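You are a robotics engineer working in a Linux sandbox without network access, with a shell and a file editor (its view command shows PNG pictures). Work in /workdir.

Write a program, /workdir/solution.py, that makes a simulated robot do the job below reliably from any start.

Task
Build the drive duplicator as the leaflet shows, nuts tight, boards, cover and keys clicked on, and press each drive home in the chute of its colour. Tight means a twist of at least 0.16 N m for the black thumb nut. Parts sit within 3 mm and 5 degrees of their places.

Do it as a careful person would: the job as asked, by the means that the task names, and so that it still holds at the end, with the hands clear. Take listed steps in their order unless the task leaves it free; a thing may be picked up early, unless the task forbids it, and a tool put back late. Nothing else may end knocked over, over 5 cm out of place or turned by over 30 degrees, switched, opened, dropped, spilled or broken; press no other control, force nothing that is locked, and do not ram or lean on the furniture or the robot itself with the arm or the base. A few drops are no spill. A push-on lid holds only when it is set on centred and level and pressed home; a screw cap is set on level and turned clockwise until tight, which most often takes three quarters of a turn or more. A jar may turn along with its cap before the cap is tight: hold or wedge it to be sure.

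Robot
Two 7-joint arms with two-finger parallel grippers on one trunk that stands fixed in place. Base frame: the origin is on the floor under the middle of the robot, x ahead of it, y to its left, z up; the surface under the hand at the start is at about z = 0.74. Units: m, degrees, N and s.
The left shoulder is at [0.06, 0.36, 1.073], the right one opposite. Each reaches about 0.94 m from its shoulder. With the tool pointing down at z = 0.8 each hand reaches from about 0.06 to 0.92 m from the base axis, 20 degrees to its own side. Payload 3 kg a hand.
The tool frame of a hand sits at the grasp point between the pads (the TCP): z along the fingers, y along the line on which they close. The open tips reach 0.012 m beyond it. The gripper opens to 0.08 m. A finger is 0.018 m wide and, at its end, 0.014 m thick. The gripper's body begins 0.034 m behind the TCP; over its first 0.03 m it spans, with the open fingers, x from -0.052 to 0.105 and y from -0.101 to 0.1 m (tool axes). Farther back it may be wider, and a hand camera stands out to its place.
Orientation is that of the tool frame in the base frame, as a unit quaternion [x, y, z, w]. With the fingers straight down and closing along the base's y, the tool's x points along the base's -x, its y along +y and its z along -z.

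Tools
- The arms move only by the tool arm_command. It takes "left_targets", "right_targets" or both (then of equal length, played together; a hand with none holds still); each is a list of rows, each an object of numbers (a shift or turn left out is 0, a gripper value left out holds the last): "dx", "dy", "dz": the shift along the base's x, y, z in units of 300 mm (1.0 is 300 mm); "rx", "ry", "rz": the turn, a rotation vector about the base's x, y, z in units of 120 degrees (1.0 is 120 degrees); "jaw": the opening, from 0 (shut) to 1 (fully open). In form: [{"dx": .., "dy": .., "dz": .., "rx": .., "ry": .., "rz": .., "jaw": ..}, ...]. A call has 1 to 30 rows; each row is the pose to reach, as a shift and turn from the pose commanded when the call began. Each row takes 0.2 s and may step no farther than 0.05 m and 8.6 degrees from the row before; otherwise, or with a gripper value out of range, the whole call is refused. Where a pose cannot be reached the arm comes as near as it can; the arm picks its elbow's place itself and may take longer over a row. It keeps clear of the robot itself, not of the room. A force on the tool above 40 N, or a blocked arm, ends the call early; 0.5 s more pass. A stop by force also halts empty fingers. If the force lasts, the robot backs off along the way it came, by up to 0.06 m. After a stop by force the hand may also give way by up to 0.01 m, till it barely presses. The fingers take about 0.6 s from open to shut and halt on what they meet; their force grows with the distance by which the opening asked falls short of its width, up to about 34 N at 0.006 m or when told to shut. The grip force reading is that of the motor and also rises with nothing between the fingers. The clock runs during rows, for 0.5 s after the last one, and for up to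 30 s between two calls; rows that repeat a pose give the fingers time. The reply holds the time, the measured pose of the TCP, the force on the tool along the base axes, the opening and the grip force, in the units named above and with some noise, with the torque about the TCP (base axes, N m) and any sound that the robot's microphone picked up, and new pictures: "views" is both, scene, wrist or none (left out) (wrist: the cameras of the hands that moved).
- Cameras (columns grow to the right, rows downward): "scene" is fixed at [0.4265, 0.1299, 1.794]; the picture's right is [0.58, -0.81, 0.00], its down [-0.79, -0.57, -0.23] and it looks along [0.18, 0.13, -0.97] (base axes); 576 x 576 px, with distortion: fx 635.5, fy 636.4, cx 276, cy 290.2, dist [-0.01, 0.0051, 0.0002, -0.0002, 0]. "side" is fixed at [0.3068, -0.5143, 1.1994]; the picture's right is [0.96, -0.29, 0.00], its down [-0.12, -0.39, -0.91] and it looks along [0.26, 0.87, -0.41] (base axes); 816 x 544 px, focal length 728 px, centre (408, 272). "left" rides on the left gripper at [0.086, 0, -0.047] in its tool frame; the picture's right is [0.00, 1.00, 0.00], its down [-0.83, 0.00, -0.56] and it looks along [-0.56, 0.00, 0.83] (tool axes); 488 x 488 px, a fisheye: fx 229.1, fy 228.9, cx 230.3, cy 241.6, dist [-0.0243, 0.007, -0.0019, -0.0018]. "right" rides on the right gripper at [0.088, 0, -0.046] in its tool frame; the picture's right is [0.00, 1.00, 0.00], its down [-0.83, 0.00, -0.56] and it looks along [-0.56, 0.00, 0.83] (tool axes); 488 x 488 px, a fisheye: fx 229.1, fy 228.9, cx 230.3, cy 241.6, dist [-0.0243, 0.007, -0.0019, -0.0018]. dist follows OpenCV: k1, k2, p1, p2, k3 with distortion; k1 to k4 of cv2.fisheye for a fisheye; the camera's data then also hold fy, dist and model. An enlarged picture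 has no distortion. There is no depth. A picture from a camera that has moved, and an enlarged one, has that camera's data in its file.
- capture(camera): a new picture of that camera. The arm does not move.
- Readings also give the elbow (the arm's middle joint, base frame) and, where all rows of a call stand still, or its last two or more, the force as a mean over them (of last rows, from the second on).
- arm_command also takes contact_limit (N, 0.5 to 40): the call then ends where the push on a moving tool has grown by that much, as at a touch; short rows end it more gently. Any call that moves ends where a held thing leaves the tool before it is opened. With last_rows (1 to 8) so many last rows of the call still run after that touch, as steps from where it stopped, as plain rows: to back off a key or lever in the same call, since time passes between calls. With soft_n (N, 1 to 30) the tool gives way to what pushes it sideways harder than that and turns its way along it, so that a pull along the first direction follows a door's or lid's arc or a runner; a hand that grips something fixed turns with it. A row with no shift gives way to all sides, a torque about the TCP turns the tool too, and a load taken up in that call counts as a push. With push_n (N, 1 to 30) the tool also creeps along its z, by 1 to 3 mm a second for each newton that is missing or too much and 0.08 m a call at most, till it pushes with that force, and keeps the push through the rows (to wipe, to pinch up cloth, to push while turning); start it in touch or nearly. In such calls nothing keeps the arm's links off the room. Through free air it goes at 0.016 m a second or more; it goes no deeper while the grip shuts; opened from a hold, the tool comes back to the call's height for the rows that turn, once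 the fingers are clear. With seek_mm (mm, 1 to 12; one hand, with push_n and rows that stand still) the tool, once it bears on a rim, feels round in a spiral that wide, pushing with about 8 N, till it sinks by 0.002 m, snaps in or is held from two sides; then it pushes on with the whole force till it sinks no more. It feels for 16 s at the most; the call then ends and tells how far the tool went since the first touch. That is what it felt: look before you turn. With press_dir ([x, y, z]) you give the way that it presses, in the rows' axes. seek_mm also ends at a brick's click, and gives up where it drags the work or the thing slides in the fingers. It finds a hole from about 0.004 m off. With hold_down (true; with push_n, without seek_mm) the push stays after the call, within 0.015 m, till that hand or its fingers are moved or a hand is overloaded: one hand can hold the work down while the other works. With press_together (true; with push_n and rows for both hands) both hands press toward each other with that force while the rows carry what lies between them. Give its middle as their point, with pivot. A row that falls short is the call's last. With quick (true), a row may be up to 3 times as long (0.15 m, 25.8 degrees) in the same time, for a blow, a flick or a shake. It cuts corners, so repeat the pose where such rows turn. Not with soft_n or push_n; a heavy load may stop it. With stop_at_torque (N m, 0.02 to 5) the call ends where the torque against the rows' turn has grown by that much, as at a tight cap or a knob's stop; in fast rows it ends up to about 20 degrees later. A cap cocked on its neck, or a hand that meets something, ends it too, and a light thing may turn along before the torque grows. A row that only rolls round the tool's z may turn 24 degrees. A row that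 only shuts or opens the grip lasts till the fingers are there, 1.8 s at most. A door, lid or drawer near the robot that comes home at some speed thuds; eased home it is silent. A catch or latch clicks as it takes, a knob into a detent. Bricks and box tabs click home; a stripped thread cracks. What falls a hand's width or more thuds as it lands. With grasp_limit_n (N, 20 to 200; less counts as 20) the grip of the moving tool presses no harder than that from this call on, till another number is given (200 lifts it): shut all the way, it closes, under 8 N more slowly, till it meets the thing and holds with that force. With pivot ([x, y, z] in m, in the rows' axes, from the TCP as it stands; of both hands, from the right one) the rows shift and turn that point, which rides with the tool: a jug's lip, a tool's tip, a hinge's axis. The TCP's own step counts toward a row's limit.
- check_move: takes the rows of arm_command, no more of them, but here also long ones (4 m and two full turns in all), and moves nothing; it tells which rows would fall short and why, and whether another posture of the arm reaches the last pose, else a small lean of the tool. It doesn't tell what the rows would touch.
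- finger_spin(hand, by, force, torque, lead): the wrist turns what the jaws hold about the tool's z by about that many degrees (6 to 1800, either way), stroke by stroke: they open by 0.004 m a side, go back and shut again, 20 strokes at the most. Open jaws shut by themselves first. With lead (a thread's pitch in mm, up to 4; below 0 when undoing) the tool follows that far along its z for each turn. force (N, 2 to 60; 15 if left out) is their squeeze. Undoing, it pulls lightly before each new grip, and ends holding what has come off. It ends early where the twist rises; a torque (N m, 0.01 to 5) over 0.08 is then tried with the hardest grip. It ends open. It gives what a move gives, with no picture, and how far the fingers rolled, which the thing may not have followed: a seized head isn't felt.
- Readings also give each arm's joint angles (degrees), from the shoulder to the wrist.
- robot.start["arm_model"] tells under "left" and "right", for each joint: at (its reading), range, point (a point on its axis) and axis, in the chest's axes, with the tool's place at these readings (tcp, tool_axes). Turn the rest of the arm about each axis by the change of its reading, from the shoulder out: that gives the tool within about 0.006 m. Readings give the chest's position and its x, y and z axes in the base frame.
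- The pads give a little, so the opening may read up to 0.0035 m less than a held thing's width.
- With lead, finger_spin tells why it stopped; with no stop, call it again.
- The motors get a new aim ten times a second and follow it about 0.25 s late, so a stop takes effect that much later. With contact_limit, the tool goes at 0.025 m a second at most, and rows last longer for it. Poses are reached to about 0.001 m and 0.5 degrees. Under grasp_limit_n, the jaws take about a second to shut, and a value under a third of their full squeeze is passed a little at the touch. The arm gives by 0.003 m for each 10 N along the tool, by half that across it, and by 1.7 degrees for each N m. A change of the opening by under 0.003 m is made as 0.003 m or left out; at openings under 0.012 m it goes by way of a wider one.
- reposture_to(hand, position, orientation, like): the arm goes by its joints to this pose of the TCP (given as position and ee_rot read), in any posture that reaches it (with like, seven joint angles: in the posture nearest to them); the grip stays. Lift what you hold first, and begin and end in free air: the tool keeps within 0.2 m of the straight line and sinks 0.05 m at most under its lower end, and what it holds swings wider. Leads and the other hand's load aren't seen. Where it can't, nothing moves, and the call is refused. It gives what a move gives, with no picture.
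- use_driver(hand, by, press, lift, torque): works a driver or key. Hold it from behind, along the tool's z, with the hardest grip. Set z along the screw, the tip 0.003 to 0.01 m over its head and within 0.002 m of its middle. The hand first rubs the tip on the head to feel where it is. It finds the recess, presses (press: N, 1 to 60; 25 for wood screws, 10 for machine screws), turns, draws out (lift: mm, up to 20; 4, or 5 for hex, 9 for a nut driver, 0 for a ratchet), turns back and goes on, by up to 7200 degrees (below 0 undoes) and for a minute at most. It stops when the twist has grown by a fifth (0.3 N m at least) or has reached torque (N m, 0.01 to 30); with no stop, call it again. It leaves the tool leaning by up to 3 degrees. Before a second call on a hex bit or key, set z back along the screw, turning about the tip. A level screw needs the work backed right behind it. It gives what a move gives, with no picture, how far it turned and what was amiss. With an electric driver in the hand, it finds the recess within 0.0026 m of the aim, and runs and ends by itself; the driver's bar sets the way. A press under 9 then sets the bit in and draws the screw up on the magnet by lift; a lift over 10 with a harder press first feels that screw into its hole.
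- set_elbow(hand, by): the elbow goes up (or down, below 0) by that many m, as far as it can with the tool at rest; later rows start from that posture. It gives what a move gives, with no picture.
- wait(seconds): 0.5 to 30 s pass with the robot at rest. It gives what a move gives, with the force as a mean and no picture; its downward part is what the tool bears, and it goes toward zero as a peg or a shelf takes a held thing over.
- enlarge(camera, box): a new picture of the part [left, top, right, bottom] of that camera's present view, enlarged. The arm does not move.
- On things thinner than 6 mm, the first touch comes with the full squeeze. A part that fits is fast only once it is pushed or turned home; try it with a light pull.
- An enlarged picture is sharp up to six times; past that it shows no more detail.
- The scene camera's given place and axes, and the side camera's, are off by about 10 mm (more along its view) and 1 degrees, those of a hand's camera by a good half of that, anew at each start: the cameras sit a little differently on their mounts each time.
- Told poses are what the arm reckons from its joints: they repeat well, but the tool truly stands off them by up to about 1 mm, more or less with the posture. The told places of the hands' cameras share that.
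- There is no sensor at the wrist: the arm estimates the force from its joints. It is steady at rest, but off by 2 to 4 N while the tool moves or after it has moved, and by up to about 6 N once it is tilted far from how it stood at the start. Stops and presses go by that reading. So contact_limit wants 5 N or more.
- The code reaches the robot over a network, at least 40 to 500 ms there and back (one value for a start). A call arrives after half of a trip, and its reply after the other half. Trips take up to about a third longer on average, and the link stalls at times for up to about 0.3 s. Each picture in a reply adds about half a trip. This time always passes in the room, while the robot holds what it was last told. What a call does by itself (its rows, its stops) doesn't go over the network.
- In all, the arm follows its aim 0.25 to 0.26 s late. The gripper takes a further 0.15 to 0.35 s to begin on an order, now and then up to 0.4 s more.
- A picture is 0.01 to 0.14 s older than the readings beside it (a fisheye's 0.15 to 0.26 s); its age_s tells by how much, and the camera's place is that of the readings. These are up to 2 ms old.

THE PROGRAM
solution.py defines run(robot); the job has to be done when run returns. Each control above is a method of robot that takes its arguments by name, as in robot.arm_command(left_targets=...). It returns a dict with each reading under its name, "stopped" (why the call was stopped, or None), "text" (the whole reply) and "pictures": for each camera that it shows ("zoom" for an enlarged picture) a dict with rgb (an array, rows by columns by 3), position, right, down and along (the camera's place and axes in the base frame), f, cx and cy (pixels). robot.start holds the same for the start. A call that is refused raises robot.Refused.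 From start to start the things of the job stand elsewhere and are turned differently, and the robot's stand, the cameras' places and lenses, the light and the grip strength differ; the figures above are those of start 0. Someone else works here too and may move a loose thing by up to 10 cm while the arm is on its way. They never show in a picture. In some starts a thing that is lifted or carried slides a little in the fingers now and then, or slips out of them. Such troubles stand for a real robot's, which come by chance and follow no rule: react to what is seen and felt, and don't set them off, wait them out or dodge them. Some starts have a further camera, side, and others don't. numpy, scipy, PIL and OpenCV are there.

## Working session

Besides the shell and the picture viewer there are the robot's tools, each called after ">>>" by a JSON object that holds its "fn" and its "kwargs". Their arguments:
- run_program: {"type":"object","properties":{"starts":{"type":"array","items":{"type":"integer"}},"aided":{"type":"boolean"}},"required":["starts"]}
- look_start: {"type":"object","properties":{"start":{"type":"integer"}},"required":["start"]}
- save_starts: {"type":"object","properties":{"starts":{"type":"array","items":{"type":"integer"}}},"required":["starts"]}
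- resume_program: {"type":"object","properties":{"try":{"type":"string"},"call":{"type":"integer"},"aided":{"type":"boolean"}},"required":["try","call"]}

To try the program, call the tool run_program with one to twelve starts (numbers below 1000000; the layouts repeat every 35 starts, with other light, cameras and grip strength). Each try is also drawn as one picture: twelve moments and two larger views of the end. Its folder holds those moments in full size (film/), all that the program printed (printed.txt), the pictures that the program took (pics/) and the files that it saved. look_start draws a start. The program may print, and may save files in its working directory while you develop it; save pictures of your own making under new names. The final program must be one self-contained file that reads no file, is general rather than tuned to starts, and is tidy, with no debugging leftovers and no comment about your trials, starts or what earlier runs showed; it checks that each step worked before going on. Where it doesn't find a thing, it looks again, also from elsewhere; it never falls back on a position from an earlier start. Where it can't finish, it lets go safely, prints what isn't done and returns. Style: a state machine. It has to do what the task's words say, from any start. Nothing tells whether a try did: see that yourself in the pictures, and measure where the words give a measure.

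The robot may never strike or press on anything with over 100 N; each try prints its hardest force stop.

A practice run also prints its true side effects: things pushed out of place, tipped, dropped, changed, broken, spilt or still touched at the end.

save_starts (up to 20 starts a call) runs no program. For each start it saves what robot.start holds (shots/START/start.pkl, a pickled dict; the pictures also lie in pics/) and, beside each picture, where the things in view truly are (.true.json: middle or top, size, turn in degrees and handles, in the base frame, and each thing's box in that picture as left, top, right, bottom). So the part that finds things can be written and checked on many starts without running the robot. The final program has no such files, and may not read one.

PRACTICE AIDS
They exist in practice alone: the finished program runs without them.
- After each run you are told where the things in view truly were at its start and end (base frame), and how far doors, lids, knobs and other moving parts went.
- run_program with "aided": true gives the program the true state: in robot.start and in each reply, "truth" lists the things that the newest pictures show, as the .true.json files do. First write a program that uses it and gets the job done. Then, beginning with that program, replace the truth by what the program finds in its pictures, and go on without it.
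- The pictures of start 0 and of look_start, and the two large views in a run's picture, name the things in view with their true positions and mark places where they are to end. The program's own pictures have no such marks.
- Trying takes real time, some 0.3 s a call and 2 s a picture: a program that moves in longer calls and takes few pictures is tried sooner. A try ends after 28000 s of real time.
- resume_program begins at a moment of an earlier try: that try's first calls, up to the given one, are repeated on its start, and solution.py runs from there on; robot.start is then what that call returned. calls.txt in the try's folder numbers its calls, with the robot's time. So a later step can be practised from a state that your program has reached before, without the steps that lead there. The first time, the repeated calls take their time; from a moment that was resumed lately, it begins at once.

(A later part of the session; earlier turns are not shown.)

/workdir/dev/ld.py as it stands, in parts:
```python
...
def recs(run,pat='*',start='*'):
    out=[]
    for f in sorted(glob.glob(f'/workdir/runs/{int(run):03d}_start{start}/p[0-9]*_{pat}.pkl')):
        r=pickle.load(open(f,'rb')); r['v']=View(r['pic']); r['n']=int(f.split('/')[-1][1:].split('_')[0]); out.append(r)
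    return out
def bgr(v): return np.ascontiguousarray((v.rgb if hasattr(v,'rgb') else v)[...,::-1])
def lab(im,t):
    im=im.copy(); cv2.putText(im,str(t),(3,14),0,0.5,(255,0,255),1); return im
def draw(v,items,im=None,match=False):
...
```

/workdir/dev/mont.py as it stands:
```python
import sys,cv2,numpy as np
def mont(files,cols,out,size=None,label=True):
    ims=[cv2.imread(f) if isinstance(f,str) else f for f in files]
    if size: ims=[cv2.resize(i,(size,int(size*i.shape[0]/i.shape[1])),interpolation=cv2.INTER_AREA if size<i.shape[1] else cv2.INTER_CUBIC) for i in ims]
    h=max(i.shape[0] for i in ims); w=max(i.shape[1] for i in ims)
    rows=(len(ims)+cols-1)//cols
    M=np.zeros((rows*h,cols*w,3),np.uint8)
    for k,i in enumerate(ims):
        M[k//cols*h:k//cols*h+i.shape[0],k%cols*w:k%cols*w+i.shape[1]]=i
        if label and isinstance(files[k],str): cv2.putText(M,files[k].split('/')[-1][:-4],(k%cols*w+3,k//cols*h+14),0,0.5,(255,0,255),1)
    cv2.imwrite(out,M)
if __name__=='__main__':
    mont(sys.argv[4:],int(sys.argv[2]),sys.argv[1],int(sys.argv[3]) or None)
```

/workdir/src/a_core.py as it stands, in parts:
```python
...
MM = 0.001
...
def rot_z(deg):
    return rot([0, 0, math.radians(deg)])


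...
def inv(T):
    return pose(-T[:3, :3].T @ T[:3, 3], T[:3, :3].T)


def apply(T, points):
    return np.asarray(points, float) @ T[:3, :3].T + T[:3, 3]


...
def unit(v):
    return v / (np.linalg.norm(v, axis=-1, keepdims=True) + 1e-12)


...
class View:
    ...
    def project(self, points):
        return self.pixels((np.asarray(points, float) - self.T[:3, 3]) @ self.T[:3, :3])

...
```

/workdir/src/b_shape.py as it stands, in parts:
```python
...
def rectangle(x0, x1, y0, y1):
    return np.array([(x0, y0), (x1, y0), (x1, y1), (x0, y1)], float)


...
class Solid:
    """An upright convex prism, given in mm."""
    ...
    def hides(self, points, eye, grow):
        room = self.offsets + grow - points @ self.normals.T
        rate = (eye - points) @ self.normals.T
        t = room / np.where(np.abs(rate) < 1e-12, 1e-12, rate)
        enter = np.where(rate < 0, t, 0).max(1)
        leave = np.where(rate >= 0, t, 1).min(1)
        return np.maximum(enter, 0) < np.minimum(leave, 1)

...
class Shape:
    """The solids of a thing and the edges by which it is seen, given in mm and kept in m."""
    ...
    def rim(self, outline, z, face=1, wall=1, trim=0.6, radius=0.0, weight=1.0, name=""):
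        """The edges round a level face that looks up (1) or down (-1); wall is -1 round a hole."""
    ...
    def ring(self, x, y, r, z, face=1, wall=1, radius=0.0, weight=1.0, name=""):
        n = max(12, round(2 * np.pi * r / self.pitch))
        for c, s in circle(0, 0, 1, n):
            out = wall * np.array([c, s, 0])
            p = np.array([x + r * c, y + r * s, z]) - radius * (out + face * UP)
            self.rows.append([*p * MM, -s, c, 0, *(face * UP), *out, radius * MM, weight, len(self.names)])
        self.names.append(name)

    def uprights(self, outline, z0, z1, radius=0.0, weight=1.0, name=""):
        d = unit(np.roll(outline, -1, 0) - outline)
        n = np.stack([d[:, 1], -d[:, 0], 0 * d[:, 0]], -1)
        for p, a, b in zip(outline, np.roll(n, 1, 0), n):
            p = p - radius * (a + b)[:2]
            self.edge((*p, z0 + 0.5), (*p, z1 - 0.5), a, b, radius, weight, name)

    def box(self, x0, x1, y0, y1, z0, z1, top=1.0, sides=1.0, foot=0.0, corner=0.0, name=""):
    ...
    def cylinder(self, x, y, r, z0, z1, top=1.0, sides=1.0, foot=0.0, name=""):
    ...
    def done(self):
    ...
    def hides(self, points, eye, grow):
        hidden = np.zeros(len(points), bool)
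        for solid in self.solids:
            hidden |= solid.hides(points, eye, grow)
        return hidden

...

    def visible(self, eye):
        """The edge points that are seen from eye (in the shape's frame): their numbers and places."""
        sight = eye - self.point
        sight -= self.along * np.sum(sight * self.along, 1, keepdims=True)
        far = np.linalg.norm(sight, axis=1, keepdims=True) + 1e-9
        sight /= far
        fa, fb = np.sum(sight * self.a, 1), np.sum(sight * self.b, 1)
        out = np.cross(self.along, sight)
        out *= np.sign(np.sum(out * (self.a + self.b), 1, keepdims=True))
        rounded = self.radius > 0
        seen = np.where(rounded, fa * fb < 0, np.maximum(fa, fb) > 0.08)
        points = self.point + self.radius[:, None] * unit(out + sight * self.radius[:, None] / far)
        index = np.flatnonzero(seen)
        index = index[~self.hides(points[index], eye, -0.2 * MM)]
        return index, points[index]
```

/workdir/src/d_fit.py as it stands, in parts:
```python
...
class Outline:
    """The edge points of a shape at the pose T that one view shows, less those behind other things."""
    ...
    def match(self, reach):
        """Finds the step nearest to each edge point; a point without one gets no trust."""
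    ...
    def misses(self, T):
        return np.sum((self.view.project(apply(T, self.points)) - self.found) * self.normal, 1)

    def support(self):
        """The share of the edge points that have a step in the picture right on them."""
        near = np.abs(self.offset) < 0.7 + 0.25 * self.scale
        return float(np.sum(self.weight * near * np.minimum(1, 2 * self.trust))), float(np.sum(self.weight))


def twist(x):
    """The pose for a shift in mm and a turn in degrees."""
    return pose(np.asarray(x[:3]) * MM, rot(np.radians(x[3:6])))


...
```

View /workdir/v/a.png

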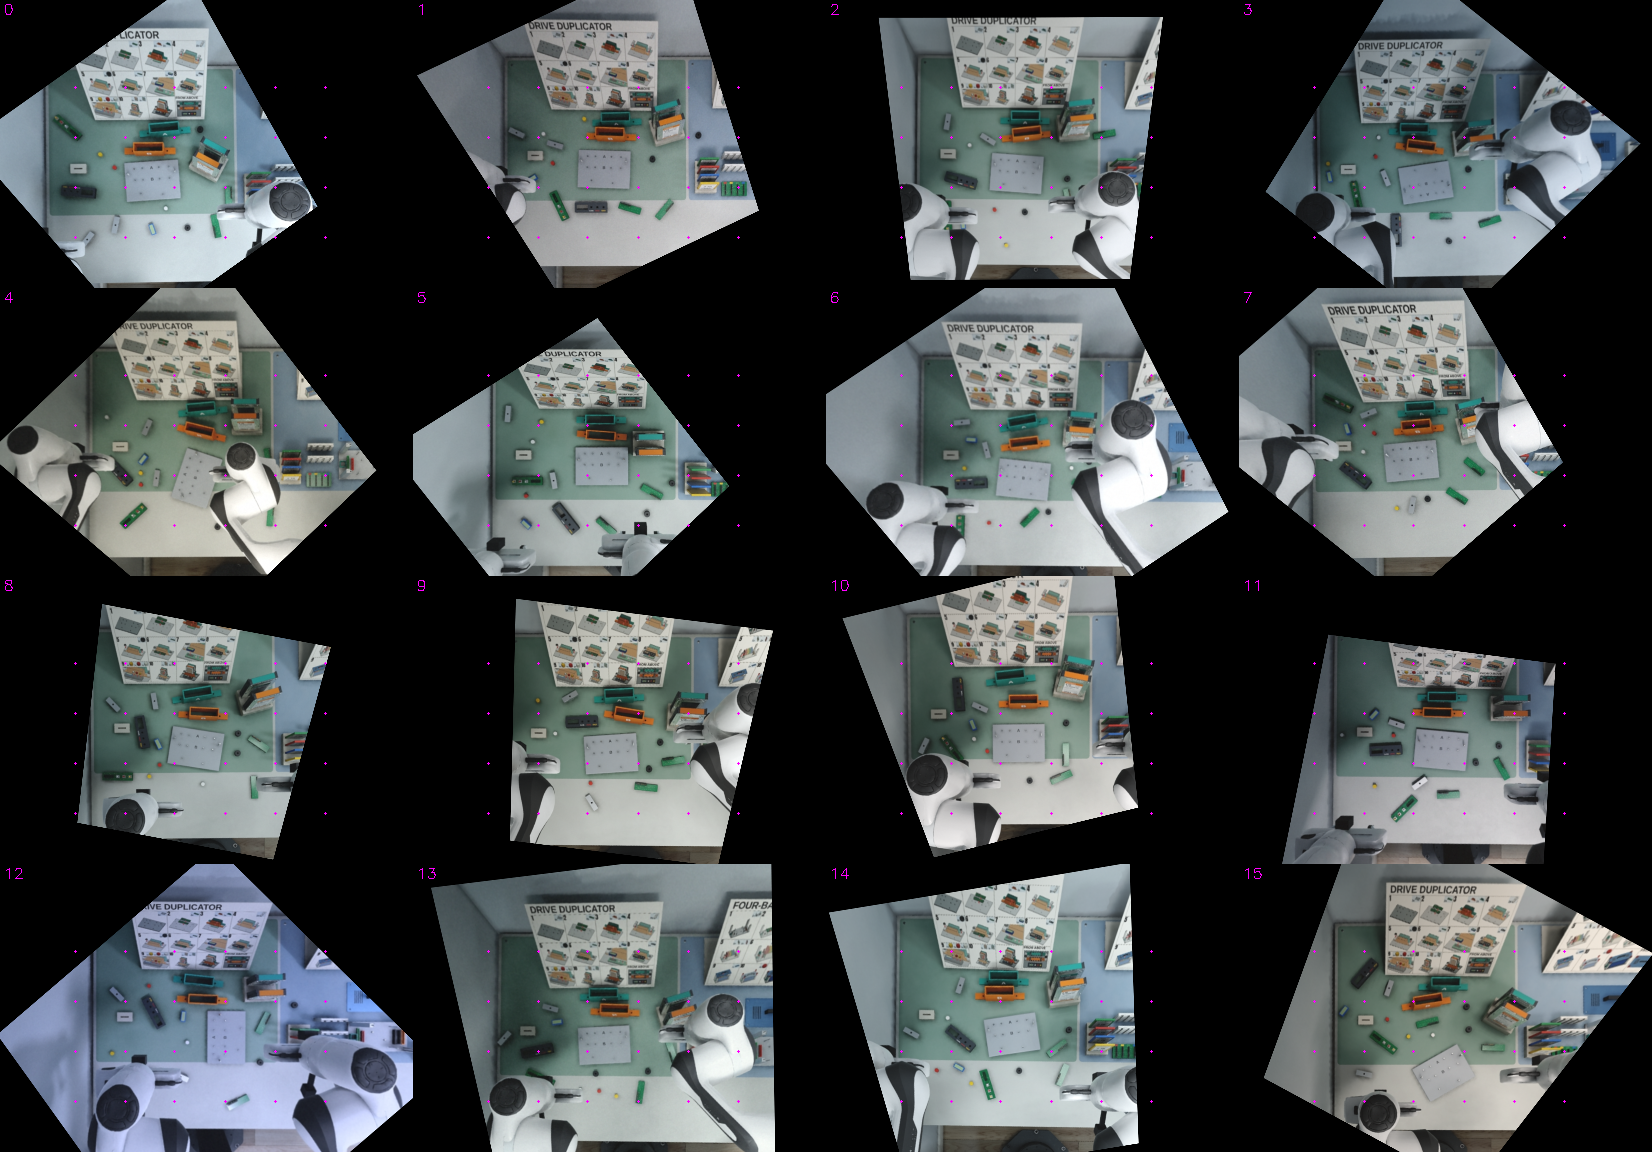

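```bash
cd /workdir && python3 - <<'E'
exec(open('dev/ld.py').read())
R=recs(8,start=22)
R6=recs(6); R7=recs(7)
print([(r['n'],r['tag']) for r in R6][::3])
cov=[r for r in R6 if 'cover' in r['tag']]
ims=[lab(bgr(R[i]['v']),i) for i in [10,11,16,30,31,32,35,37,39,44,45,46]]+[lab(bgr(r['v']),r['n']) for r in cov[::max(1,len(cov)//4)][:4]]
mont([(255*(i/255.)**0.75).astype(np.uint8) for i in ims],4,'v/a.png',400)
E
```

```text
[(0, 'switchboard'), (3, 'switchboard'), (6, 'switchboard'), (9, 'switchboard'), (12, 'switchboard'), (15, 'switchboard'), (18, 'switchboard'), (21, 'switchboard'), (24, 'switchcover'), (27, 'switchcover'), (30, 'switchcover'), (33, 'switchcover'), (36, 'switchcover'), (39, 'switchcover'), (42, 'switchcover'), (45, 'switchcover'), (48, 'connectorboard'), (51, 'connectorboard'), (54, 'connectorboard'), (57, 'connectorboard'), (60, 'connectorboard'), (63, 'connectorboard'), (66, 'connectorboard'), (69, 'connectorboard')]
```

View /workdir/v/a.png

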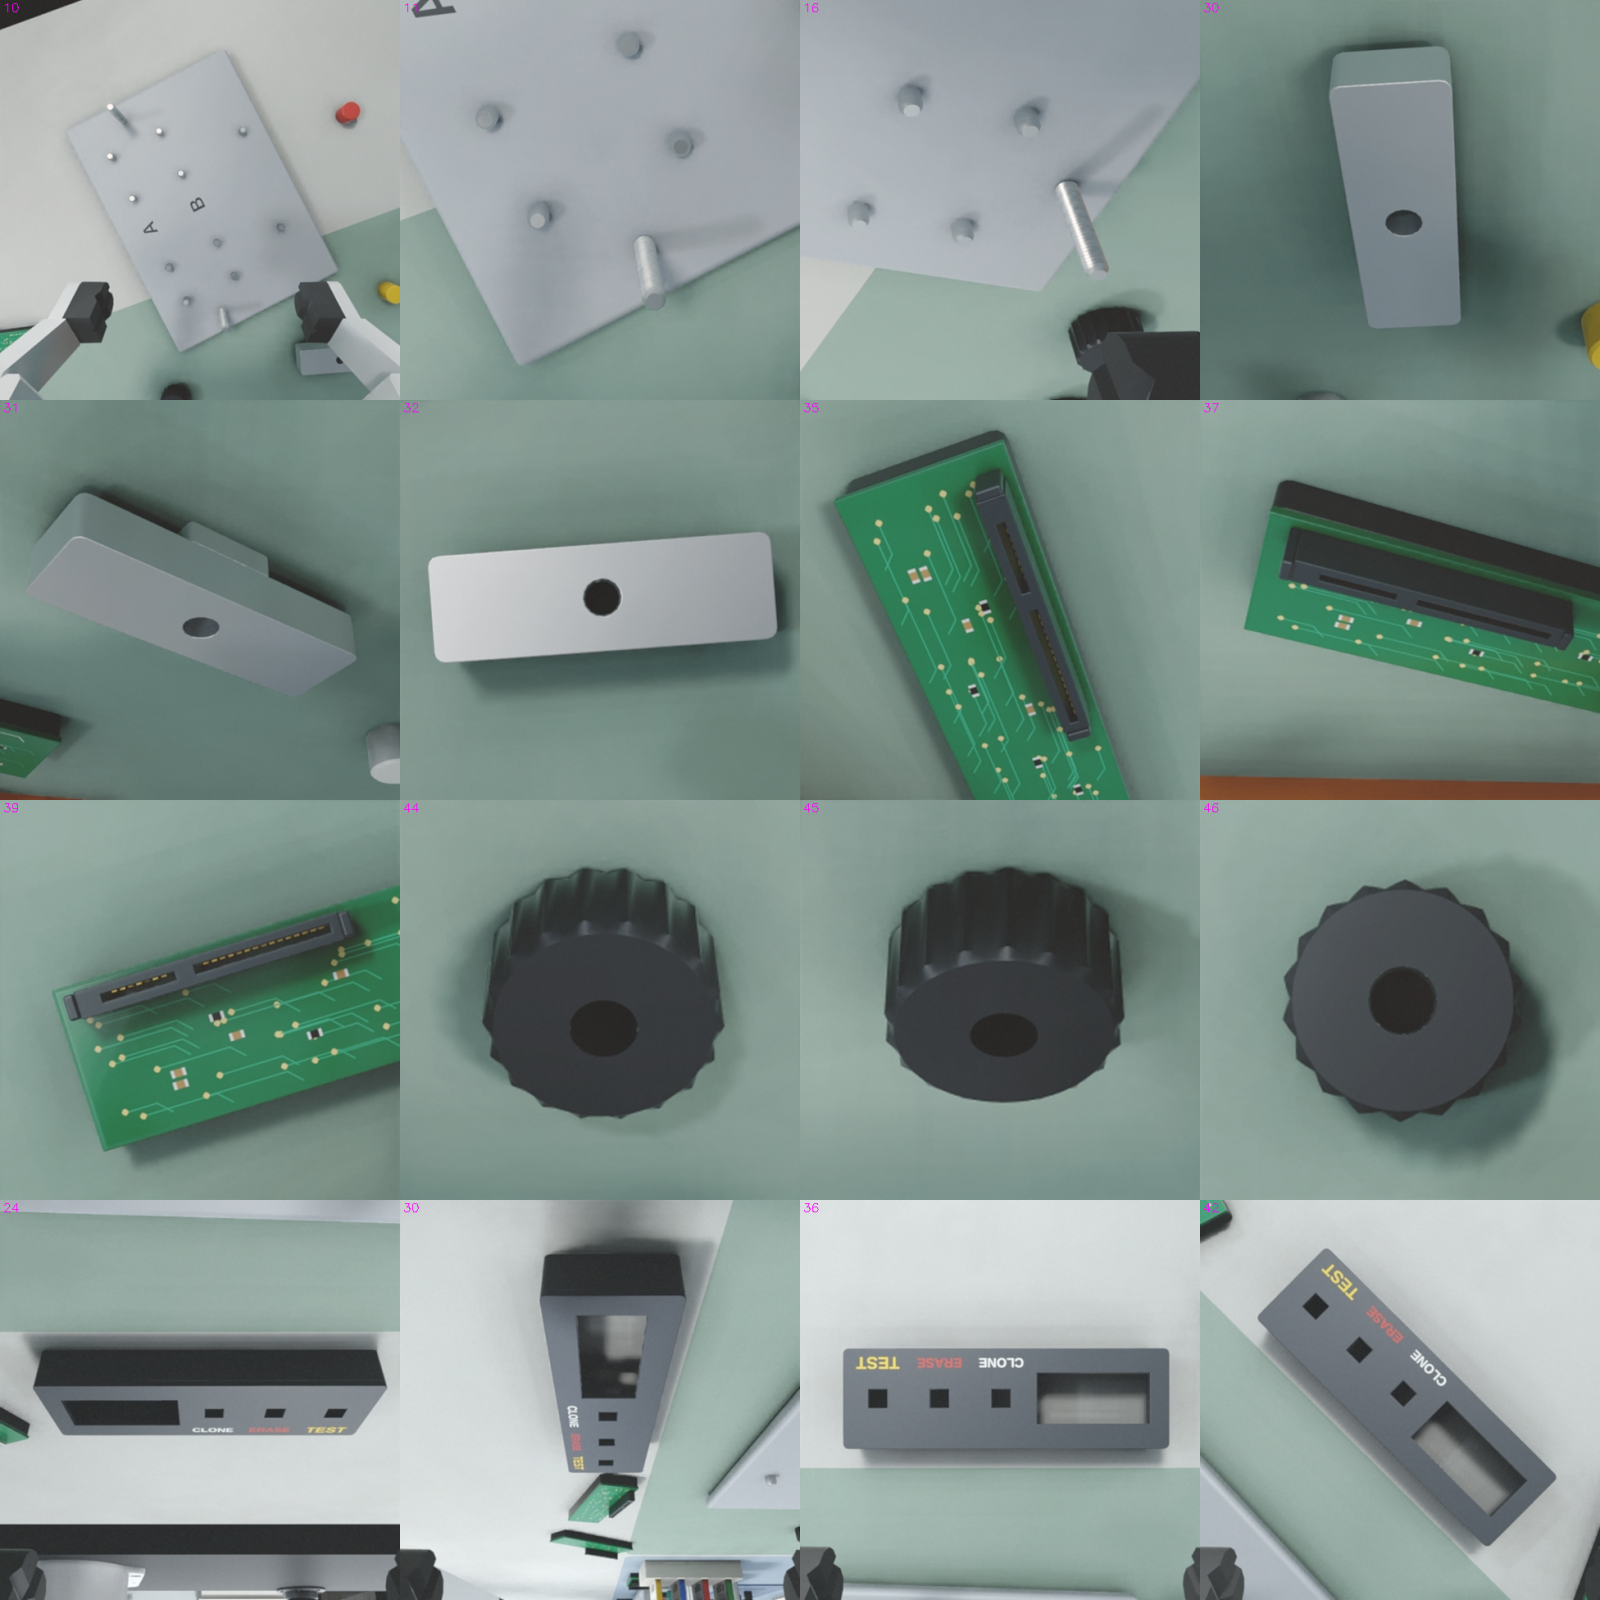

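```bash
cd /workdir && python3 - <<'E'
s=open('src/b_shape.py').read()
old=s[s.index('    def visible(self, eye):'):]
new='''    def facing(self, eye):
        """Which edge points face eye (in the shape's frame), and where they are as seen from there."""
        sight = eye - self.point
        sight -= self.along * np.sum(sight * self.along, 1, keepdims=True)
        far = np.linalg.norm(sight, axis=1, keepdims=True) + 1e-9
        sight /= far
        fa, fb = np.sum(sight * self.a, 1), np.sum(sight * self.b, 1)
        out = np.cross(self.along, sight)
        out *= np.sign(np.sum(out * (self.a + self.b), 1, keepdims=True))
        seen = np.where(self.radius > 0, fa * fb < 0, np.maximum(fa, fb) > 0.08)
        return seen, self.point + self.radius[:, None] * unit(out + sight * self.radius[:, None] / far)

    def visible(self, eye):
        """The numbers and places of the edge points that are seen from eye."""
        seen, points = self.facing(eye)
        index = np.flatnonzero(seen)
        index = index[~self.hides(points[index], eye, -0.2 * MM)]
        return index, points[index]
'''
open('src/b_shape.py','w').write(s.replace(old,new))
E
cat > dev/bundle.py <<'E'
# joint adjustment of model dimensions, hand-eye corrections, object poses and per-station robot errors
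import scipy.sparse as sp, scipy.sparse.linalg as spl
class Set:
    def __init__(s,model,T,stations,cam,screens=(),spread=(5,5,0.3,0.05,0.05,5)):
        s.model,s.T,s.st,s.cam,s.screens,s.spread=model,T,stations,cam,screens,np.array(spread,float)
        s.x=np.zeros(6); s.e=[np.zeros(6) for _ in stations]
    def pose(s): return s.T@twist(s.x)
def bundle(models,dims,sets,E,reaches,free=None,sig=1.5,freeE=True,verbose=True):
    """models: name->fn(dims[name]); dims: name->dict; E: cam->6-vector (modified in place)"""
    d0={m:dict(dims[m]) for m in dims}
    for reach in reaches:
        col={};n=0;prior=[];val=[]
        def add(k,sg,v):
            nonlocal n; col[k]=n; n+=len(sg); prior.extend(sg); val.extend(v)
        used=sorted({s.model for s in sets})
        keys={m:[k for k in dims[m] if (free is None or (m in free and (free[m] is True or k in free[m])))] for m in used}
        for m in used: add(m,[sig]*len(keys[m]),[dims[m][k]-d0[m][k] for k in keys[m]])
        for c in sorted({s.cam for s in sets}): add(c,[6,6,6,.6,.6,.6] if freeE else [1e-3]*6,E[c] if freeE else np.zeros(6))
        for i,s in enumerate(sets):
            add(('T',i),s.spread,s.x)
            for j in range(len(s.st)): add(('e',i,j),[.4,.4,.4,.08,.08,.08],s.e[j])
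        shapes={m:models[m](dims[m]) for m in used}
        alt={}
        for m in used:
            for k in keys[m]:
                for h in (1e-3,-1e-3):
                    a=models[m]({**dims[m],k:dims[m][k]+h})
                    if len(a.point)==len(shapes[m].point): alt[m,k]=(a,h);break
        Js=[];rs=[];ws=[];sup={}
        for i,s in enumerate(sets):
            T=s.pose();sh=shapes[s.model]
            for j,st in enumerate(s.st):
                for v in st:
                    v.T=v.told@twist(E[s.cam])@twist(s.e[j])
                    o=Outline(v,sh,T,s.screens,most=500)
                    if len(o.index)<8: continue
                    o.reach=max(2,reach*o.scale);o.match(o.reach)
                    sup.setdefault(s.model,[]).append(o.support())
                    r=o.misses(T);J=np.zeros((len(r),n));T0=v.T
                    for a in range(6):
                        h=0.01*np.eye(6)[a]
                        J[:,col['T',i]+a]=(o.misses(s.T@twist(s.x+h))-r)/0.01
                        v.T=T0@twist(h);J[:,col[s.cam]+a]=J[:,col['e',i,j]+a]=(o.misses(T)-r)/0.01;v.T=T0
                    eye=apply(inv(T),v.T[:3,3]);p0=o.points
                    for a,k in enumerate(keys[s.model]):
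                        sa,h=alt[s.model,k];o.points=sa.facing(eye)[1][o.index];J[:,col[s.model]+a]=(o.misses(T)-r)/h
                    o.points=p0
                    Js.append(sp.csr_matrix(J));rs.append(r);ws.append(np.stack([o.weight*o.trust*min(1,60/len(r))/(0.25**2+(0.05*o.scale)**2),0*r+0.35*o.reach],1))
        J=sp.vstack(Js).tocsr();r=np.concatenate(rs);W=np.vstack(ws);P=1/np.array(prior)**2;val=np.array(val);dx=np.zeros(n)
        for _ in range(8):
            e=r+J@dx;w=W[:,0]/(1+(e/W[:,1])**2)**2
            N=(J.T@sp.diags(w)@J).toarray()+np.diag(P)
            dx=-np.linalg.solve(N,J.T@(w*r)+P*val)
        for m in used:
            for a,k in enumerate(keys[m]): dims[m][k]+=dx[col[m]+a]
        for c in {s.cam for s in sets}: E[c]=E[c]+dx[col[c]:col[c]+6]
        for i,s in enumerate(sets):
            s.x=s.x+dx[col['T',i]:][:6]
            for j in range(len(s.st)): s.e[j]=s.e[j]+dx[col['e',i,j]:][:6]
    sd=np.sqrt(np.diag(np.linalg.inv(N)))
    for i,s in enumerate(sets):
        for j,st in enumerate(s.st):
            for v in st: v.T=v.told@twist(E[s.cam])@twist(s.e[j])
    if verbose:
        for m in used: print(m,'support %.2f'%np.divide(*np.sum(sup[m],0)),', '.join('%s=%.2f(%d)'%(k,dims[m][k],100*sd[col[m]+a]) for a,k in enumerate(keys[m])))
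        for c in sorted({s.cam for s in sets}): print(c,E[c],sd[col[c]:][:6])
        for s in sets: print(' ',s.model,s.cam,s.x,'robot rms',np.sqrt(np.mean(np.square(s.e),0)))
def group(R):
    out=[]
    for r in R:
        if out and np.abs(out[-1][0].told-r['v'].told).max()<0.002: out[-1].append(r['v'])
        else: out.append([r['v']])
    return out
def near(r,name):
    ts=[t for t in r['truth'] if t['name']==name]; v=r['v']
    t=min(ts,key=lambda t:np.linalg.norm(v.project(np.array(t['centre']))-v.size/2))
    return pose([*t['centre'][:2],t['foot_top_z'][0]],rot_z(t['yaw']))
E
cat > dev/models.py <<'E'
from types import SimpleNamespace as NS
DIMS=dict(
 base=dict(L=104,W=75,H=8,r=1.5,F=2,ya=49.8,yb=5.2,x1=66.7,x2=-35.7,x3=27.2,sx1=-48,sy1=-47,sx2=37,sy2=-55,pr=3,tr=2,ph=14,kh=11.5,stx=88.7,sty=27.5,str=2.7,sth=39),
 conn=dict(L=45,W=13,H=7.6,cl=44.5,cw=12.5,x0=-43,x1=1,y0=6,y1=11,h=14),
 chute=dict(L=55,W=17.5,H=52,FL=98,FW=13,FH=5,hx=66.7,hr=3.5,il=51.5,iw=13.6,ih=48.5),
 clamp=dict(L=32,W=10,H=15,z=5,tl=9.5,tw=9.5,hr=3.4,c=2),
 nut=dict(r=11,R=11.6,H=12,hr=3.4),
 switch=dict(L=60,W=16,H=7.6,cl=59.5,cw=15.5,x0=-53,x1=-16,sw=5,sh=14,k=2.5,p=24,hw=6,hh=11,st=2.5,sH=22),
 display=dict(L=21,W=9,H=17,z=6,fl=18.5,fw=6.5),
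 cover=dict(L=63.5,W=19.5,H=16,c=2,x0=-55.7,x1=-11.4,ww=10,k=2.5,p=24,hw=3.75),
 key=dict(r=7.5,H=11,e=0.6),
 drive=dict(L=50.8,y0=-13,y1=9,H=147,sl=41.5,s0=-11.5,s1=8.5),
)
def m_base(d):
    d=NS(**d);s=Shape(1.5)
    s.solids.append(Solid(rectangle(-d.L+1,d.L-1,-d.W+1,d.W-1),d.F+.5,d.H-.5))
    s.solids.append(Solid(rectangle(-d.L+3,d.L-3,-d.W+3,d.W-3),d.F,d.H))
    o=rectangle(-d.L,d.L,-d.W,d.W)
    s.rim(o,d.H,trim=4,radius=d.r);s.rim(o,d.F,face=-1,trim=4,radius=d.r,weight=.3)
    s.pitch=0.7
    for x,y in [(x,y) for y in(d.ya,d.yb) for x in(-d.x1,d.x2,d.x3,d.x1)]+[(d.sx1,d.sy1),(d.sx2,d.sy2)]:
        s.cylinder(x,y,d.pr,d.H,d.kh,top=0.3,sides=1,foot=1); s.cylinder(x,y,d.tr,d.kh,d.ph,sides=0)
    for x in(-d.stx,d.stx): s.cylinder(x,d.sty,d.str,d.H,d.sth,foot=1)
    return s.done()
def m_conn(d):
    d=NS(**d);s=Shape(1)
    s.box(-d.L,d.L,-d.W,d.W,d.H-1.6,d.H,sides=0);s.box(-d.cl,d.cl,-d.cw,d.cw,0,d.H-1.6,top=0,foot=.5,corner=1.5)
    s.box(d.x0,d.x1,d.y0,d.y1,d.H,d.h,foot=.5)
    return s.done()
def m_chute(d):
    d=NS(**d);s=Shape(1.5)
    for a in(-1,1):
        s.solids.append(Solid(rectangle(-d.L,d.L,*sorted([a*(d.iw+2),a*d.W])),0,d.H));s.solids.append(Solid(rectangle(*sorted([a*(d.il+2),a*d.L]),-d.W,d.W),0,d.H))
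        s.box(*sorted([a*(d.L-1),a*d.FL]),-d.FW,d.FW,0,d.FH,foot=.5);s.ring(a*d.hx,0,d.hr,d.FH,wall=-1)
    o=rectangle(-d.L,d.L,-d.W,d.W);s.rim(o,d.H);s.rim(o,0,face=-1,weight=.5);s.uprights(o,0,d.H)
    s.rim(rectangle(-d.il,d.il,-d.iw,d.iw),d.ih,wall=-1)
    return s.done()
def m_clamp(d):
    d=NS(**d);s=Shape(0.7)
    s.box(-d.W,d.W,-d.L,d.L,d.z,d.H,foot=1,corner=d.c);s.box(-d.tw,d.tw,-d.tl,d.tl,0,d.z,top=0,foot=.5);s.ring(0,0,d.hr,d.H,wall=-1)
    return s.done()
def m_nut(d):
    d=NS(**d);s=Shape(0.6)
    s.cylinder(0,0,d.R,0,d.H-1,top=0,foot=.5);s.cylinder(0,0,d.r,d.H-1,d.H,sides=0);s.ring(0,0,d.hr,d.H,wall=-1)
    return s.done()
def m_switch(d):
    d=NS(**d);s=Shape(1)
    s.box(-d.L,d.L,-d.W,d.W,d.H-1.6,d.H,sides=0);s.box(-d.cl,d.cl,-d.cw,d.cw,0,d.H-1.6,top=0,foot=.5,corner=1.5)
    s.box(d.x0,d.x1,-d.sw,d.sw,d.H,d.sh,foot=.5)
    for i in range(3):
        x=d.k+i*d.p;s.box(x-d.hw,x+d.hw,-d.hw,d.hw,d.H,d.hh,sides=0);s.box(x-d.st,x+d.st,-d.st,d.st,d.hh,d.sH,foot=.5)
    return s.done()
def m_display(d):
    d=NS(**d);s=Shape(0.7)
    s.box(-d.L,d.L,-d.W,d.W,d.z,d.H,foot=1);s.rim(rectangle(-d.fl,d.fl,-d.fw,d.fw),d.H)
    return s.done()
def m_cover(d):
    d=NS(**d);s=Shape(1)
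    s.box(-d.L,d.L,-d.W,d.W,0,d.H,foot=.5,corner=d.c);s.rim(rectangle(d.x0,d.x1,-d.ww,d.ww),d.H,wall=-1)
    for i in range(3): x=d.k+i*d.p;s.rim(rectangle(x-d.hw,x+d.hw,-d.hw,d.hw),d.H,wall=-1)
    return s.done()
def m_key(d):
    d=NS(**d);s=Shape(0.5)
    s.cylinder(0,0,d.r,0,d.H-d.e,top=0,foot=1);s.ring(0,0,d.r,d.H,radius=d.e)
    return s.done()
def m_drive(d):
    d=NS(**d);s=Shape(1.5)
    s.box(-d.L,d.L,d.y0,d.y1,30,d.H,sides=0.5);s.rim(rectangle(-d.sl,d.sl,d.s0,d.s1),d.H)
    return s.done()
MODELS={k:globals()['m_'+k] for k in DIMS}
E
cat > dev/b1.py <<'E'
for f in ('ld','bundle','models'): exec(open(f'/workdir/dev/{f}.py').read())
def pick(R,*tags): return [r for r in R if r['tag'] in tags]
R22,R14,R15,R6,R5=recs(8,start=22),recs(8,start=14),recs(8,start=15),recs(6),recs(5)[10:]
def mk(m,name,R,cam): return Set(m,near(R[0],name),group(R),cam)
sets=[mk('base','duplicator base',pick(R22,'duplicatorbase','duplicatorbasez'),'L22'),
 mk('clamp','clamp bar',pick(R22,'clampbar')[:3],'L22'),mk('conn','connector board',pick(R22,'connectorboard','connectorboardz'),'L22'),
 mk('nut','black thumb nut',pick(R22,'blacknut'),'L22'),mk('key','white key cap',pick(R22,'whitecap'),'L22'),
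 mk('display','display module',pick(R14,'displaymodule'),'L14'),mk('switch','switch board',pick(R14,'switchboard','switchboardz'),'L14'),mk('key','red key cap',pick(R14,'redcap'),'L14'),
 mk('chute','orange drive chute',pick(R15,'orangechute','orangechutez'),'L15'),mk('drive','target drive',pick(R15,'targetdrive','targetdrivez'),'R15'),
 mk('switch','switch board',pick(R6,'switchboard'),'L1'),mk('cover','switch cover',pick(R6,'switchcover'),'L1'),mk('base','duplicator base',pick(R5,'basez'),'L1')]
E={c:np.zeros(6) for c in {s.cam for s in sets}}; E['L1']=np.array([-4.27,1.18,4.3,.02,.15,-.13])
if __name__=='__main__':
    bundle(MODELS,DIMS,sets,E,[12,10,8,6,5,4,3,2,1.5],free={})
    pickle.dump(E,open('/workdir/dev/E8.pkl','wb'))
    ims=[]
    for s in sets[:12]:
        v=s.st[1][0];ims.append(draw(v,[(MODELS[s.model](DIMS[s.model]),s.pose())]))
    mont(ims,4,'/workdir/v/a.png')
E
time python3 dev/b1.py
```

```text
base support 0.68 
chute support 0.71 
clamp support 0.99 
conn support 0.70 
cover support 0.98 
display support 0.98 
drive support 0.58 
key support 0.97 
nut support 0.82 
switch support 0.89 
L1 [-4.054  0.576  4.595 -0.033  0.09  -0.079] [0.134 0.117 0.141 0.021 0.036 0.054]
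L14 [-2.714  0.912 -6.683  0.024  0.639 -0.474] [0.25  0.18  0.17  0.039 0.081 0.091]
L15 [-0.373 -2.93   1.641 -0.393  0.404 -0.815] [0.639 0.352 0.352 0.054 0.162 0.218]
L22 [ 0.34   0.747 -3.015 -0.092 -0.195  0.304] [0.171 0.122 0.136 0.027 0.054 0.083]
R15 [-4.019 -7.022 -4.465 -0.362  1.531 -3.46 ] [0.505 0.276 0.315 0.059 0.158 0.258]
  base L22 [-0.213  0.014 -0.242  0.099  0.065 -0.158] robot rms [0.587 1.135 0.541 0.216 0.179 0.109]
  clamp L22 [ 0.438 -0.122 -0.605  0.018 -0.017  0.011] robot rms [0.261 0.125 0.494 0.031 0.016 0.036]
  conn L22 [ 0.565  1.54   0.233 -0.819  0.08  -0.61 ] robot rms [0.767 1.291 2.86  0.295 0.383 0.216]
  nut L22 [ 0.379 -0.559  1.19   0.053  0.163  3.743] robot rms [0.067 0.361 1.189 0.245 0.058 0.025]
  key L22 [-0.899  1.1   -0.516  0.005  0.048 -0.447] robot rms [0.413 0.232 0.908 0.071 0.045 0.05 ]
  display L14 [-0.158 -0.89  -0.137 -0.082  0.187  0.289] robot rms [0.423 0.595 0.713 0.153 0.098 0.109]
  switch L14 [ 0.564  0.898  0.536 -0.137 -0.27   0.415] robot rms [0.567 0.454 0.757 0.182 0.227 0.075]
  key L14 [ 0.605 -0.144 -0.297  0.027  0.01   0.255] robot rms [0.315 0.126 0.652 0.037 0.03  0.015]
  chute L15 [ 0.388  1.497  0.124 -0.367 -0.069  0.258] robot rms [0.125 0.926 0.373 0.276 0.217 0.212]
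  drive R15 [-0.977 -1.567 -1.168  0.24   0.208  4.552] robot rms [1.712 2.711 3.37  0.292 0.164 0.121]
  switch L1 [ 0.98   0.618 -0.138 -0.003 -0.14   0.318] robot rms [0.279 0.222 0.341 0.039 0.068 0.044]
  cover L1 [ 0.471 -0.504  0.212 -0.019 -0.111  0.227] robot rms [0.218 0.371 0.303 0.051 0.104 0.069]
  base L1 [ 1.374 -0.748  0.352  0.024 -0.131  0.156] robot rms [0.701 0.733 0.484 0.111 0.12  0.076]
real	0m17.419s
user	0m14.068s
sys	0m1.299s
```

View /workdir/v/a.png

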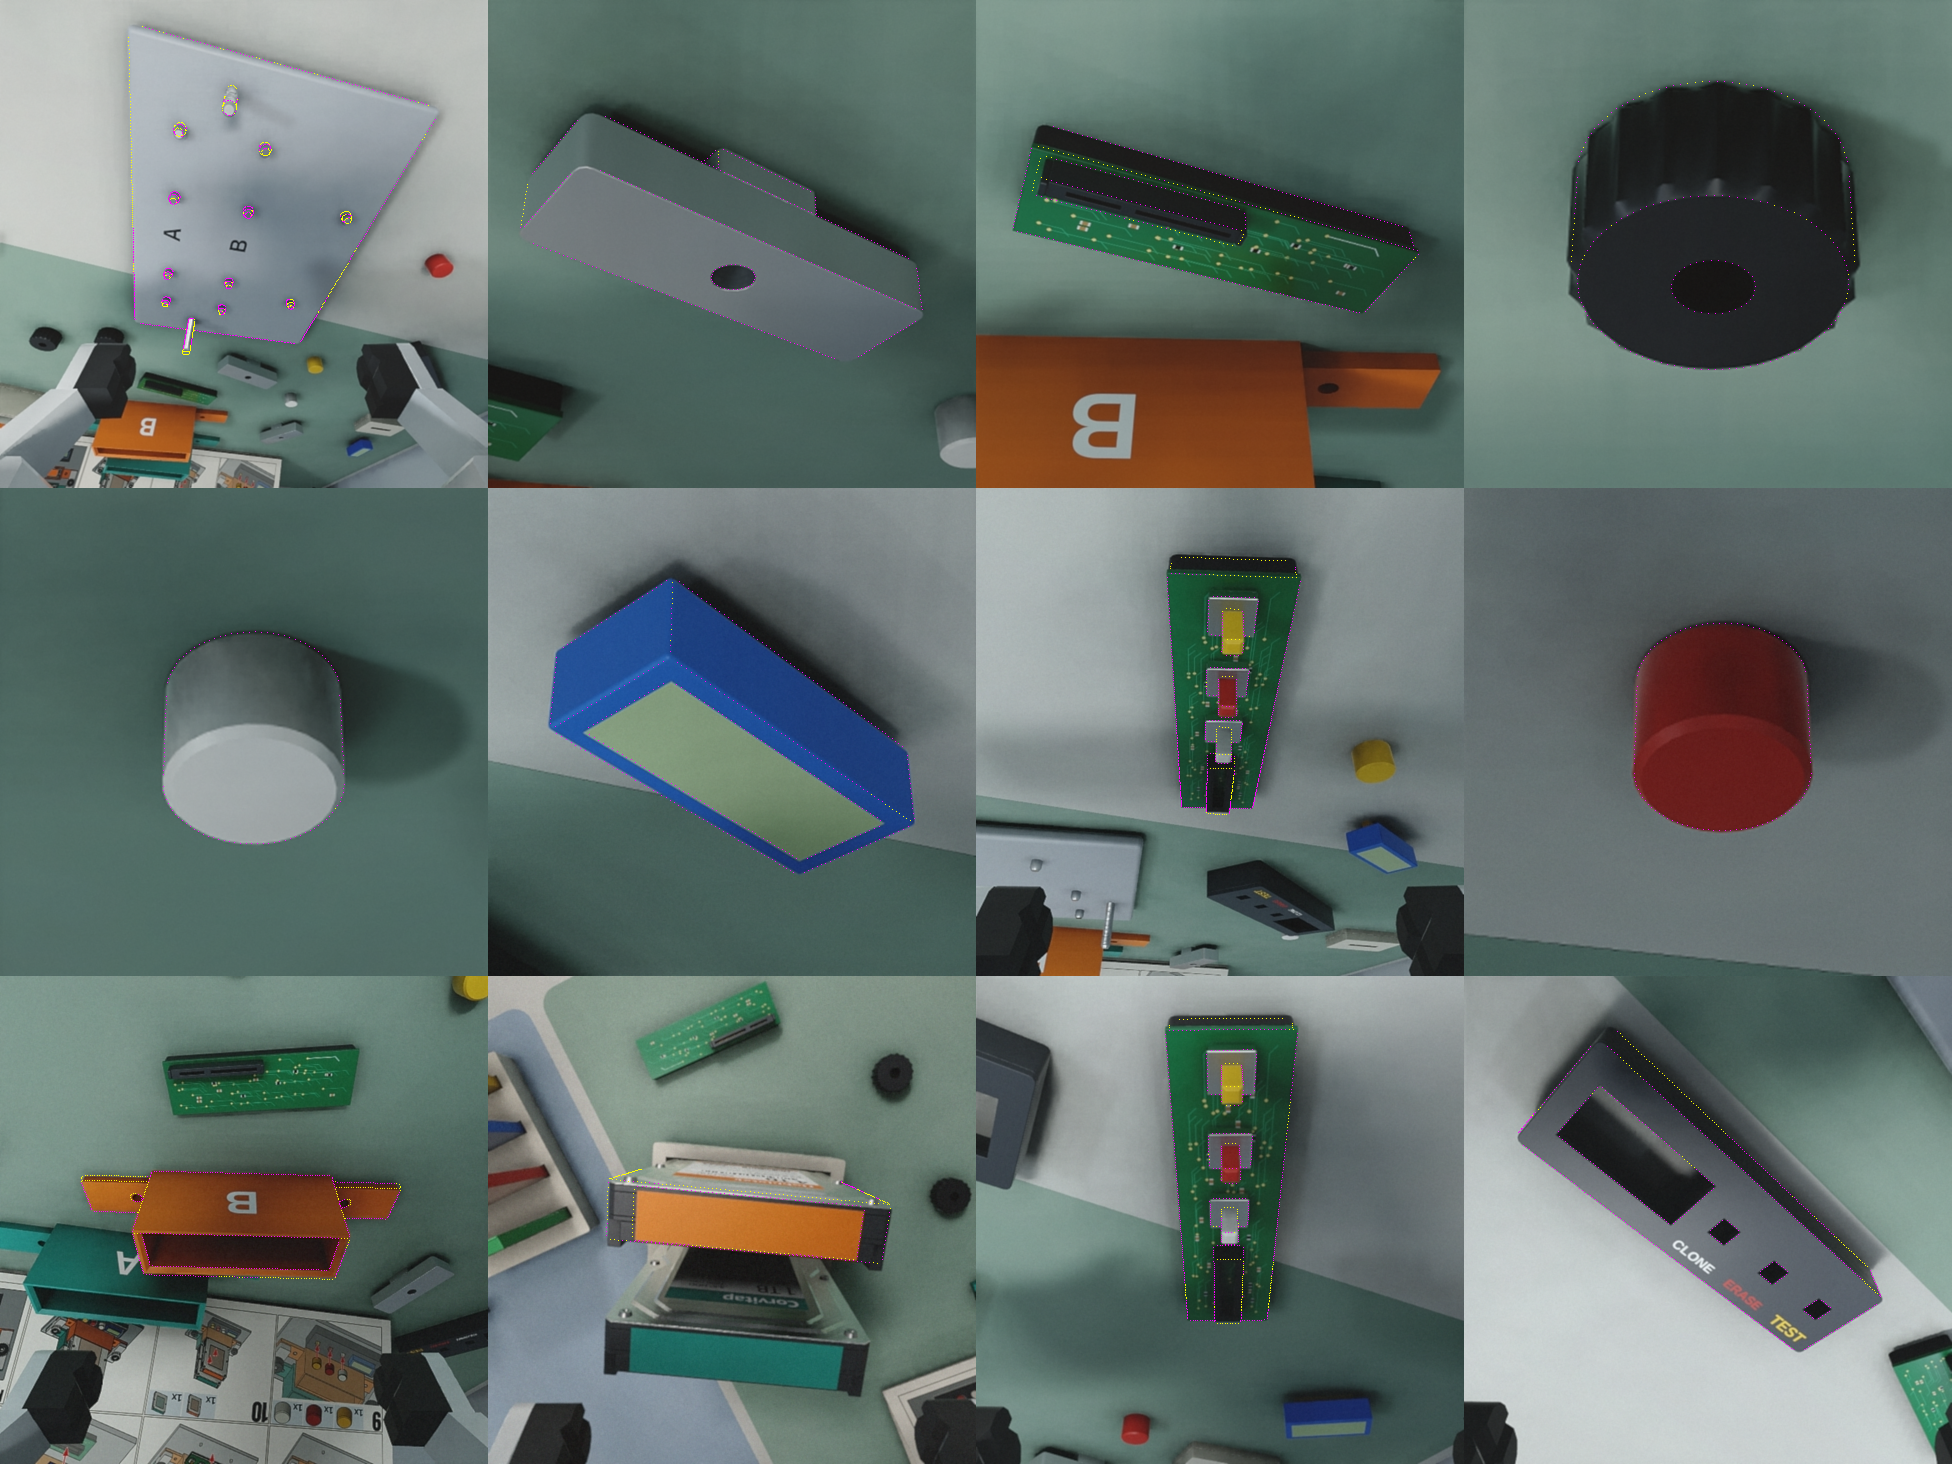

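```bash
cd /workdir && cat > dev/b2.py <<'E'
__name__='x'
exec(open('/workdir/dev/b1.py').read())
E=pickle.load(open('/workdir/dev/E8.pkl','rb'));E['R15']=np.zeros(6)
DIMS['conn'].update(x0=-42,x1=1,y0=5,y1=10,h=14)
DIMS['switch'].update(hh=10)
bundle(MODELS,DIMS,[sets[9]],E,[12,10,8,6,5,4],sig=2,verbose=False)
bundle(MODELS,DIMS,sets,E,[3,2.5,2,1.5,1.2,1,.8,.6,.5,.4],sig=1)
pickle.dump((E,DIMS,[(s.x,s.e) for s in sets]),open('/workdir/dev/B2.pkl','wb'))
E
time python3 dev/b2.py
```

```text
base support 0.71 L=104.22(28), W=75.18(20), H=10.02(27), r=3.81(6), F=1.66(29), ya=49.08(13), yb=5.05(1), x1=66.08(17), x2=-35.06(9), x3=28.04(7), sx1=-48.08(13), sy1=-46.99(12), sx2=36.04(9), sy2=-55.01(14), pr=3.03(1), tr=2.02(0), ph=15.30(27), kh=9.92(28), stx=88.11(23), sty=27.07(7), str=2.95(0), sth=37.35(28)
chute support 0.70 L=55.35(33), W=17.75(10), H=50.89(31), FL=99.03(60), FW=13.11(8), FH=3.01(7), hx=66.44(40), hr=2.34(5), il=51.73(31), iw=14.28(8), ih=47.95(29)
clamp support 0.97 L=31.94(14), W=10.00(4), H=15.08(12), z=5.36(11), tl=9.18(8), tw=9.66(11), hr=3.35(2), c=2.22(13)
conn support 0.85 L=45.10(18), W=12.94(5), H=8.63(6), cl=45.09(18), cw=12.05(5), x0=-41.93(17), x1=1.94(7), y0=7.45(3), y1=10.05(4), h=15.47(8)
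cover support 0.82 L=63.62(26), W=19.53(8), H=16.24(8), c=2.21(10), x0=-56.06(23), x1=-12.06(6), ww=9.96(4), k=2.05(4), p=24.07(10), hw=3.59(2)
display support 0.96 L=20.85(10), W=8.94(4), H=17.03(40), z=6.21(41), fl=18.11(9), fw=6.57(3)
drive support 0.44 L=50.14(67), y0=-16.13(53), y1=8.61(51), H=147.38(73), sl=41.24(55), s0=-10.92(51), s1=8.63(51)
key support 0.99 r=7.55(3), H=10.79(8), e=1.17(12)
nut support 0.94 r=11.01(4), R=12.04(5), H=11.32(6), hr=3.36(1)
switch support 0.84 L=60.03(24), W=15.95(6), H=7.95(5), cl=59.88(24), cw=15.81(6), x0=-52.08(21), x1=-15.99(7), sw=4.91(2), sh=14.08(7), k=2.07(2), p=24.06(9), hw=6.07(2), hh=11.39(6), st=2.32(1), sH=21.92(10)
L1 [-3.428  1.071  4.378  0.061 -0.101  0.106] [0.141 0.128 0.696 0.023 0.038 0.058]
L14 [-1.735  0.24  -6.214 -0.104  0.258  0.064] [0.269 0.198 0.659 0.043 0.089 0.1  ]
L15 [ 1.288 -2.259  0.894  0.176 -0.087 -0.38 ] [0.671 0.401 1.389 0.065 0.17  0.23 ]
L22 [-0.268  0.507 -3.676 -0.188 -0.027  0.203] [0.182 0.135 0.588 0.029 0.058 0.087]
R15 [ 4.891 17.996  6.475 -0.119  0.21   0.022] [0.529 0.51  2.079 0.089 0.219 0.319]
  base L22 [-0.171  0.36  -0.25   0.018 -0.012  0.06 ] robot rms [0.089 0.185 0.141 0.032 0.031 0.022]
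  clamp L22 [ 0.215 -0.731 -0.133  0.025  0.001  0.154] robot rms [0.171 0.115 0.195 0.005 0.034 0.014]
  conn L22 [-0.273  0.056 -0.664 -0.055 -0.059 -0.226] robot rms [0.263 0.522 1.01  0.054 0.037 0.095]
  nut L22 [ 0.562 -0.603  0.136  0.009  0.031 -0.103] robot rms [0.127 0.167 0.05  0.041 0.007 0.008]
  key L22 [-0.522  0.895  0.455 -0.007  0.018 -0.177] robot rms [0.14  0.128 0.205 0.02  0.01  0.008]
  display L14 [-0.573 -0.403  0.021 -0.044  0.031 -0.294] robot rms [0.075 0.197 0.323 0.033 0.029 0.037]
  switch L14 [ 1.095  0.508  0.083 -0.035 -0.045 -0.189] robot rms [0.092 0.127 0.125 0.028 0.027 0.038]
  key L14 [ 0.769 -0.589 -0.043  0.022  0.002  0.032] robot rms [0.063 0.156 0.198 0.03  0.005 0.005]
  chute L15 [ 0.27   0.178  0.102 -0.005 -0.026 -0.324] robot rms [0.06  0.274 0.27  0.052 0.032 0.036]
  drive R15 [  7.904 -12.06    0.035  -0.005   0.012   0.51 ] robot rms [0.54  0.36  1.006 0.043 0.074 0.04 ]
  switch L1 [ 0.924  0.54  -0.246  0.006 -0.02   0.07 ] robot rms [0.328 0.352 0.234 0.056 0.043 0.029]
  cover L1 [ 0.811 -0.45   0.165 -0.058 -0.031 -0.001] robot rms [0.111 0.155 0.195 0.045 0.029 0.028]
  base L1 [ 1.171 -0.755  0.228 -0.079 -0.122 -0.004] robot rms [0.239 0.254 0.288 0.061 0.053 0.025]
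real	0m42.787s
user	0m37.305s
sys	0m1.246s
```

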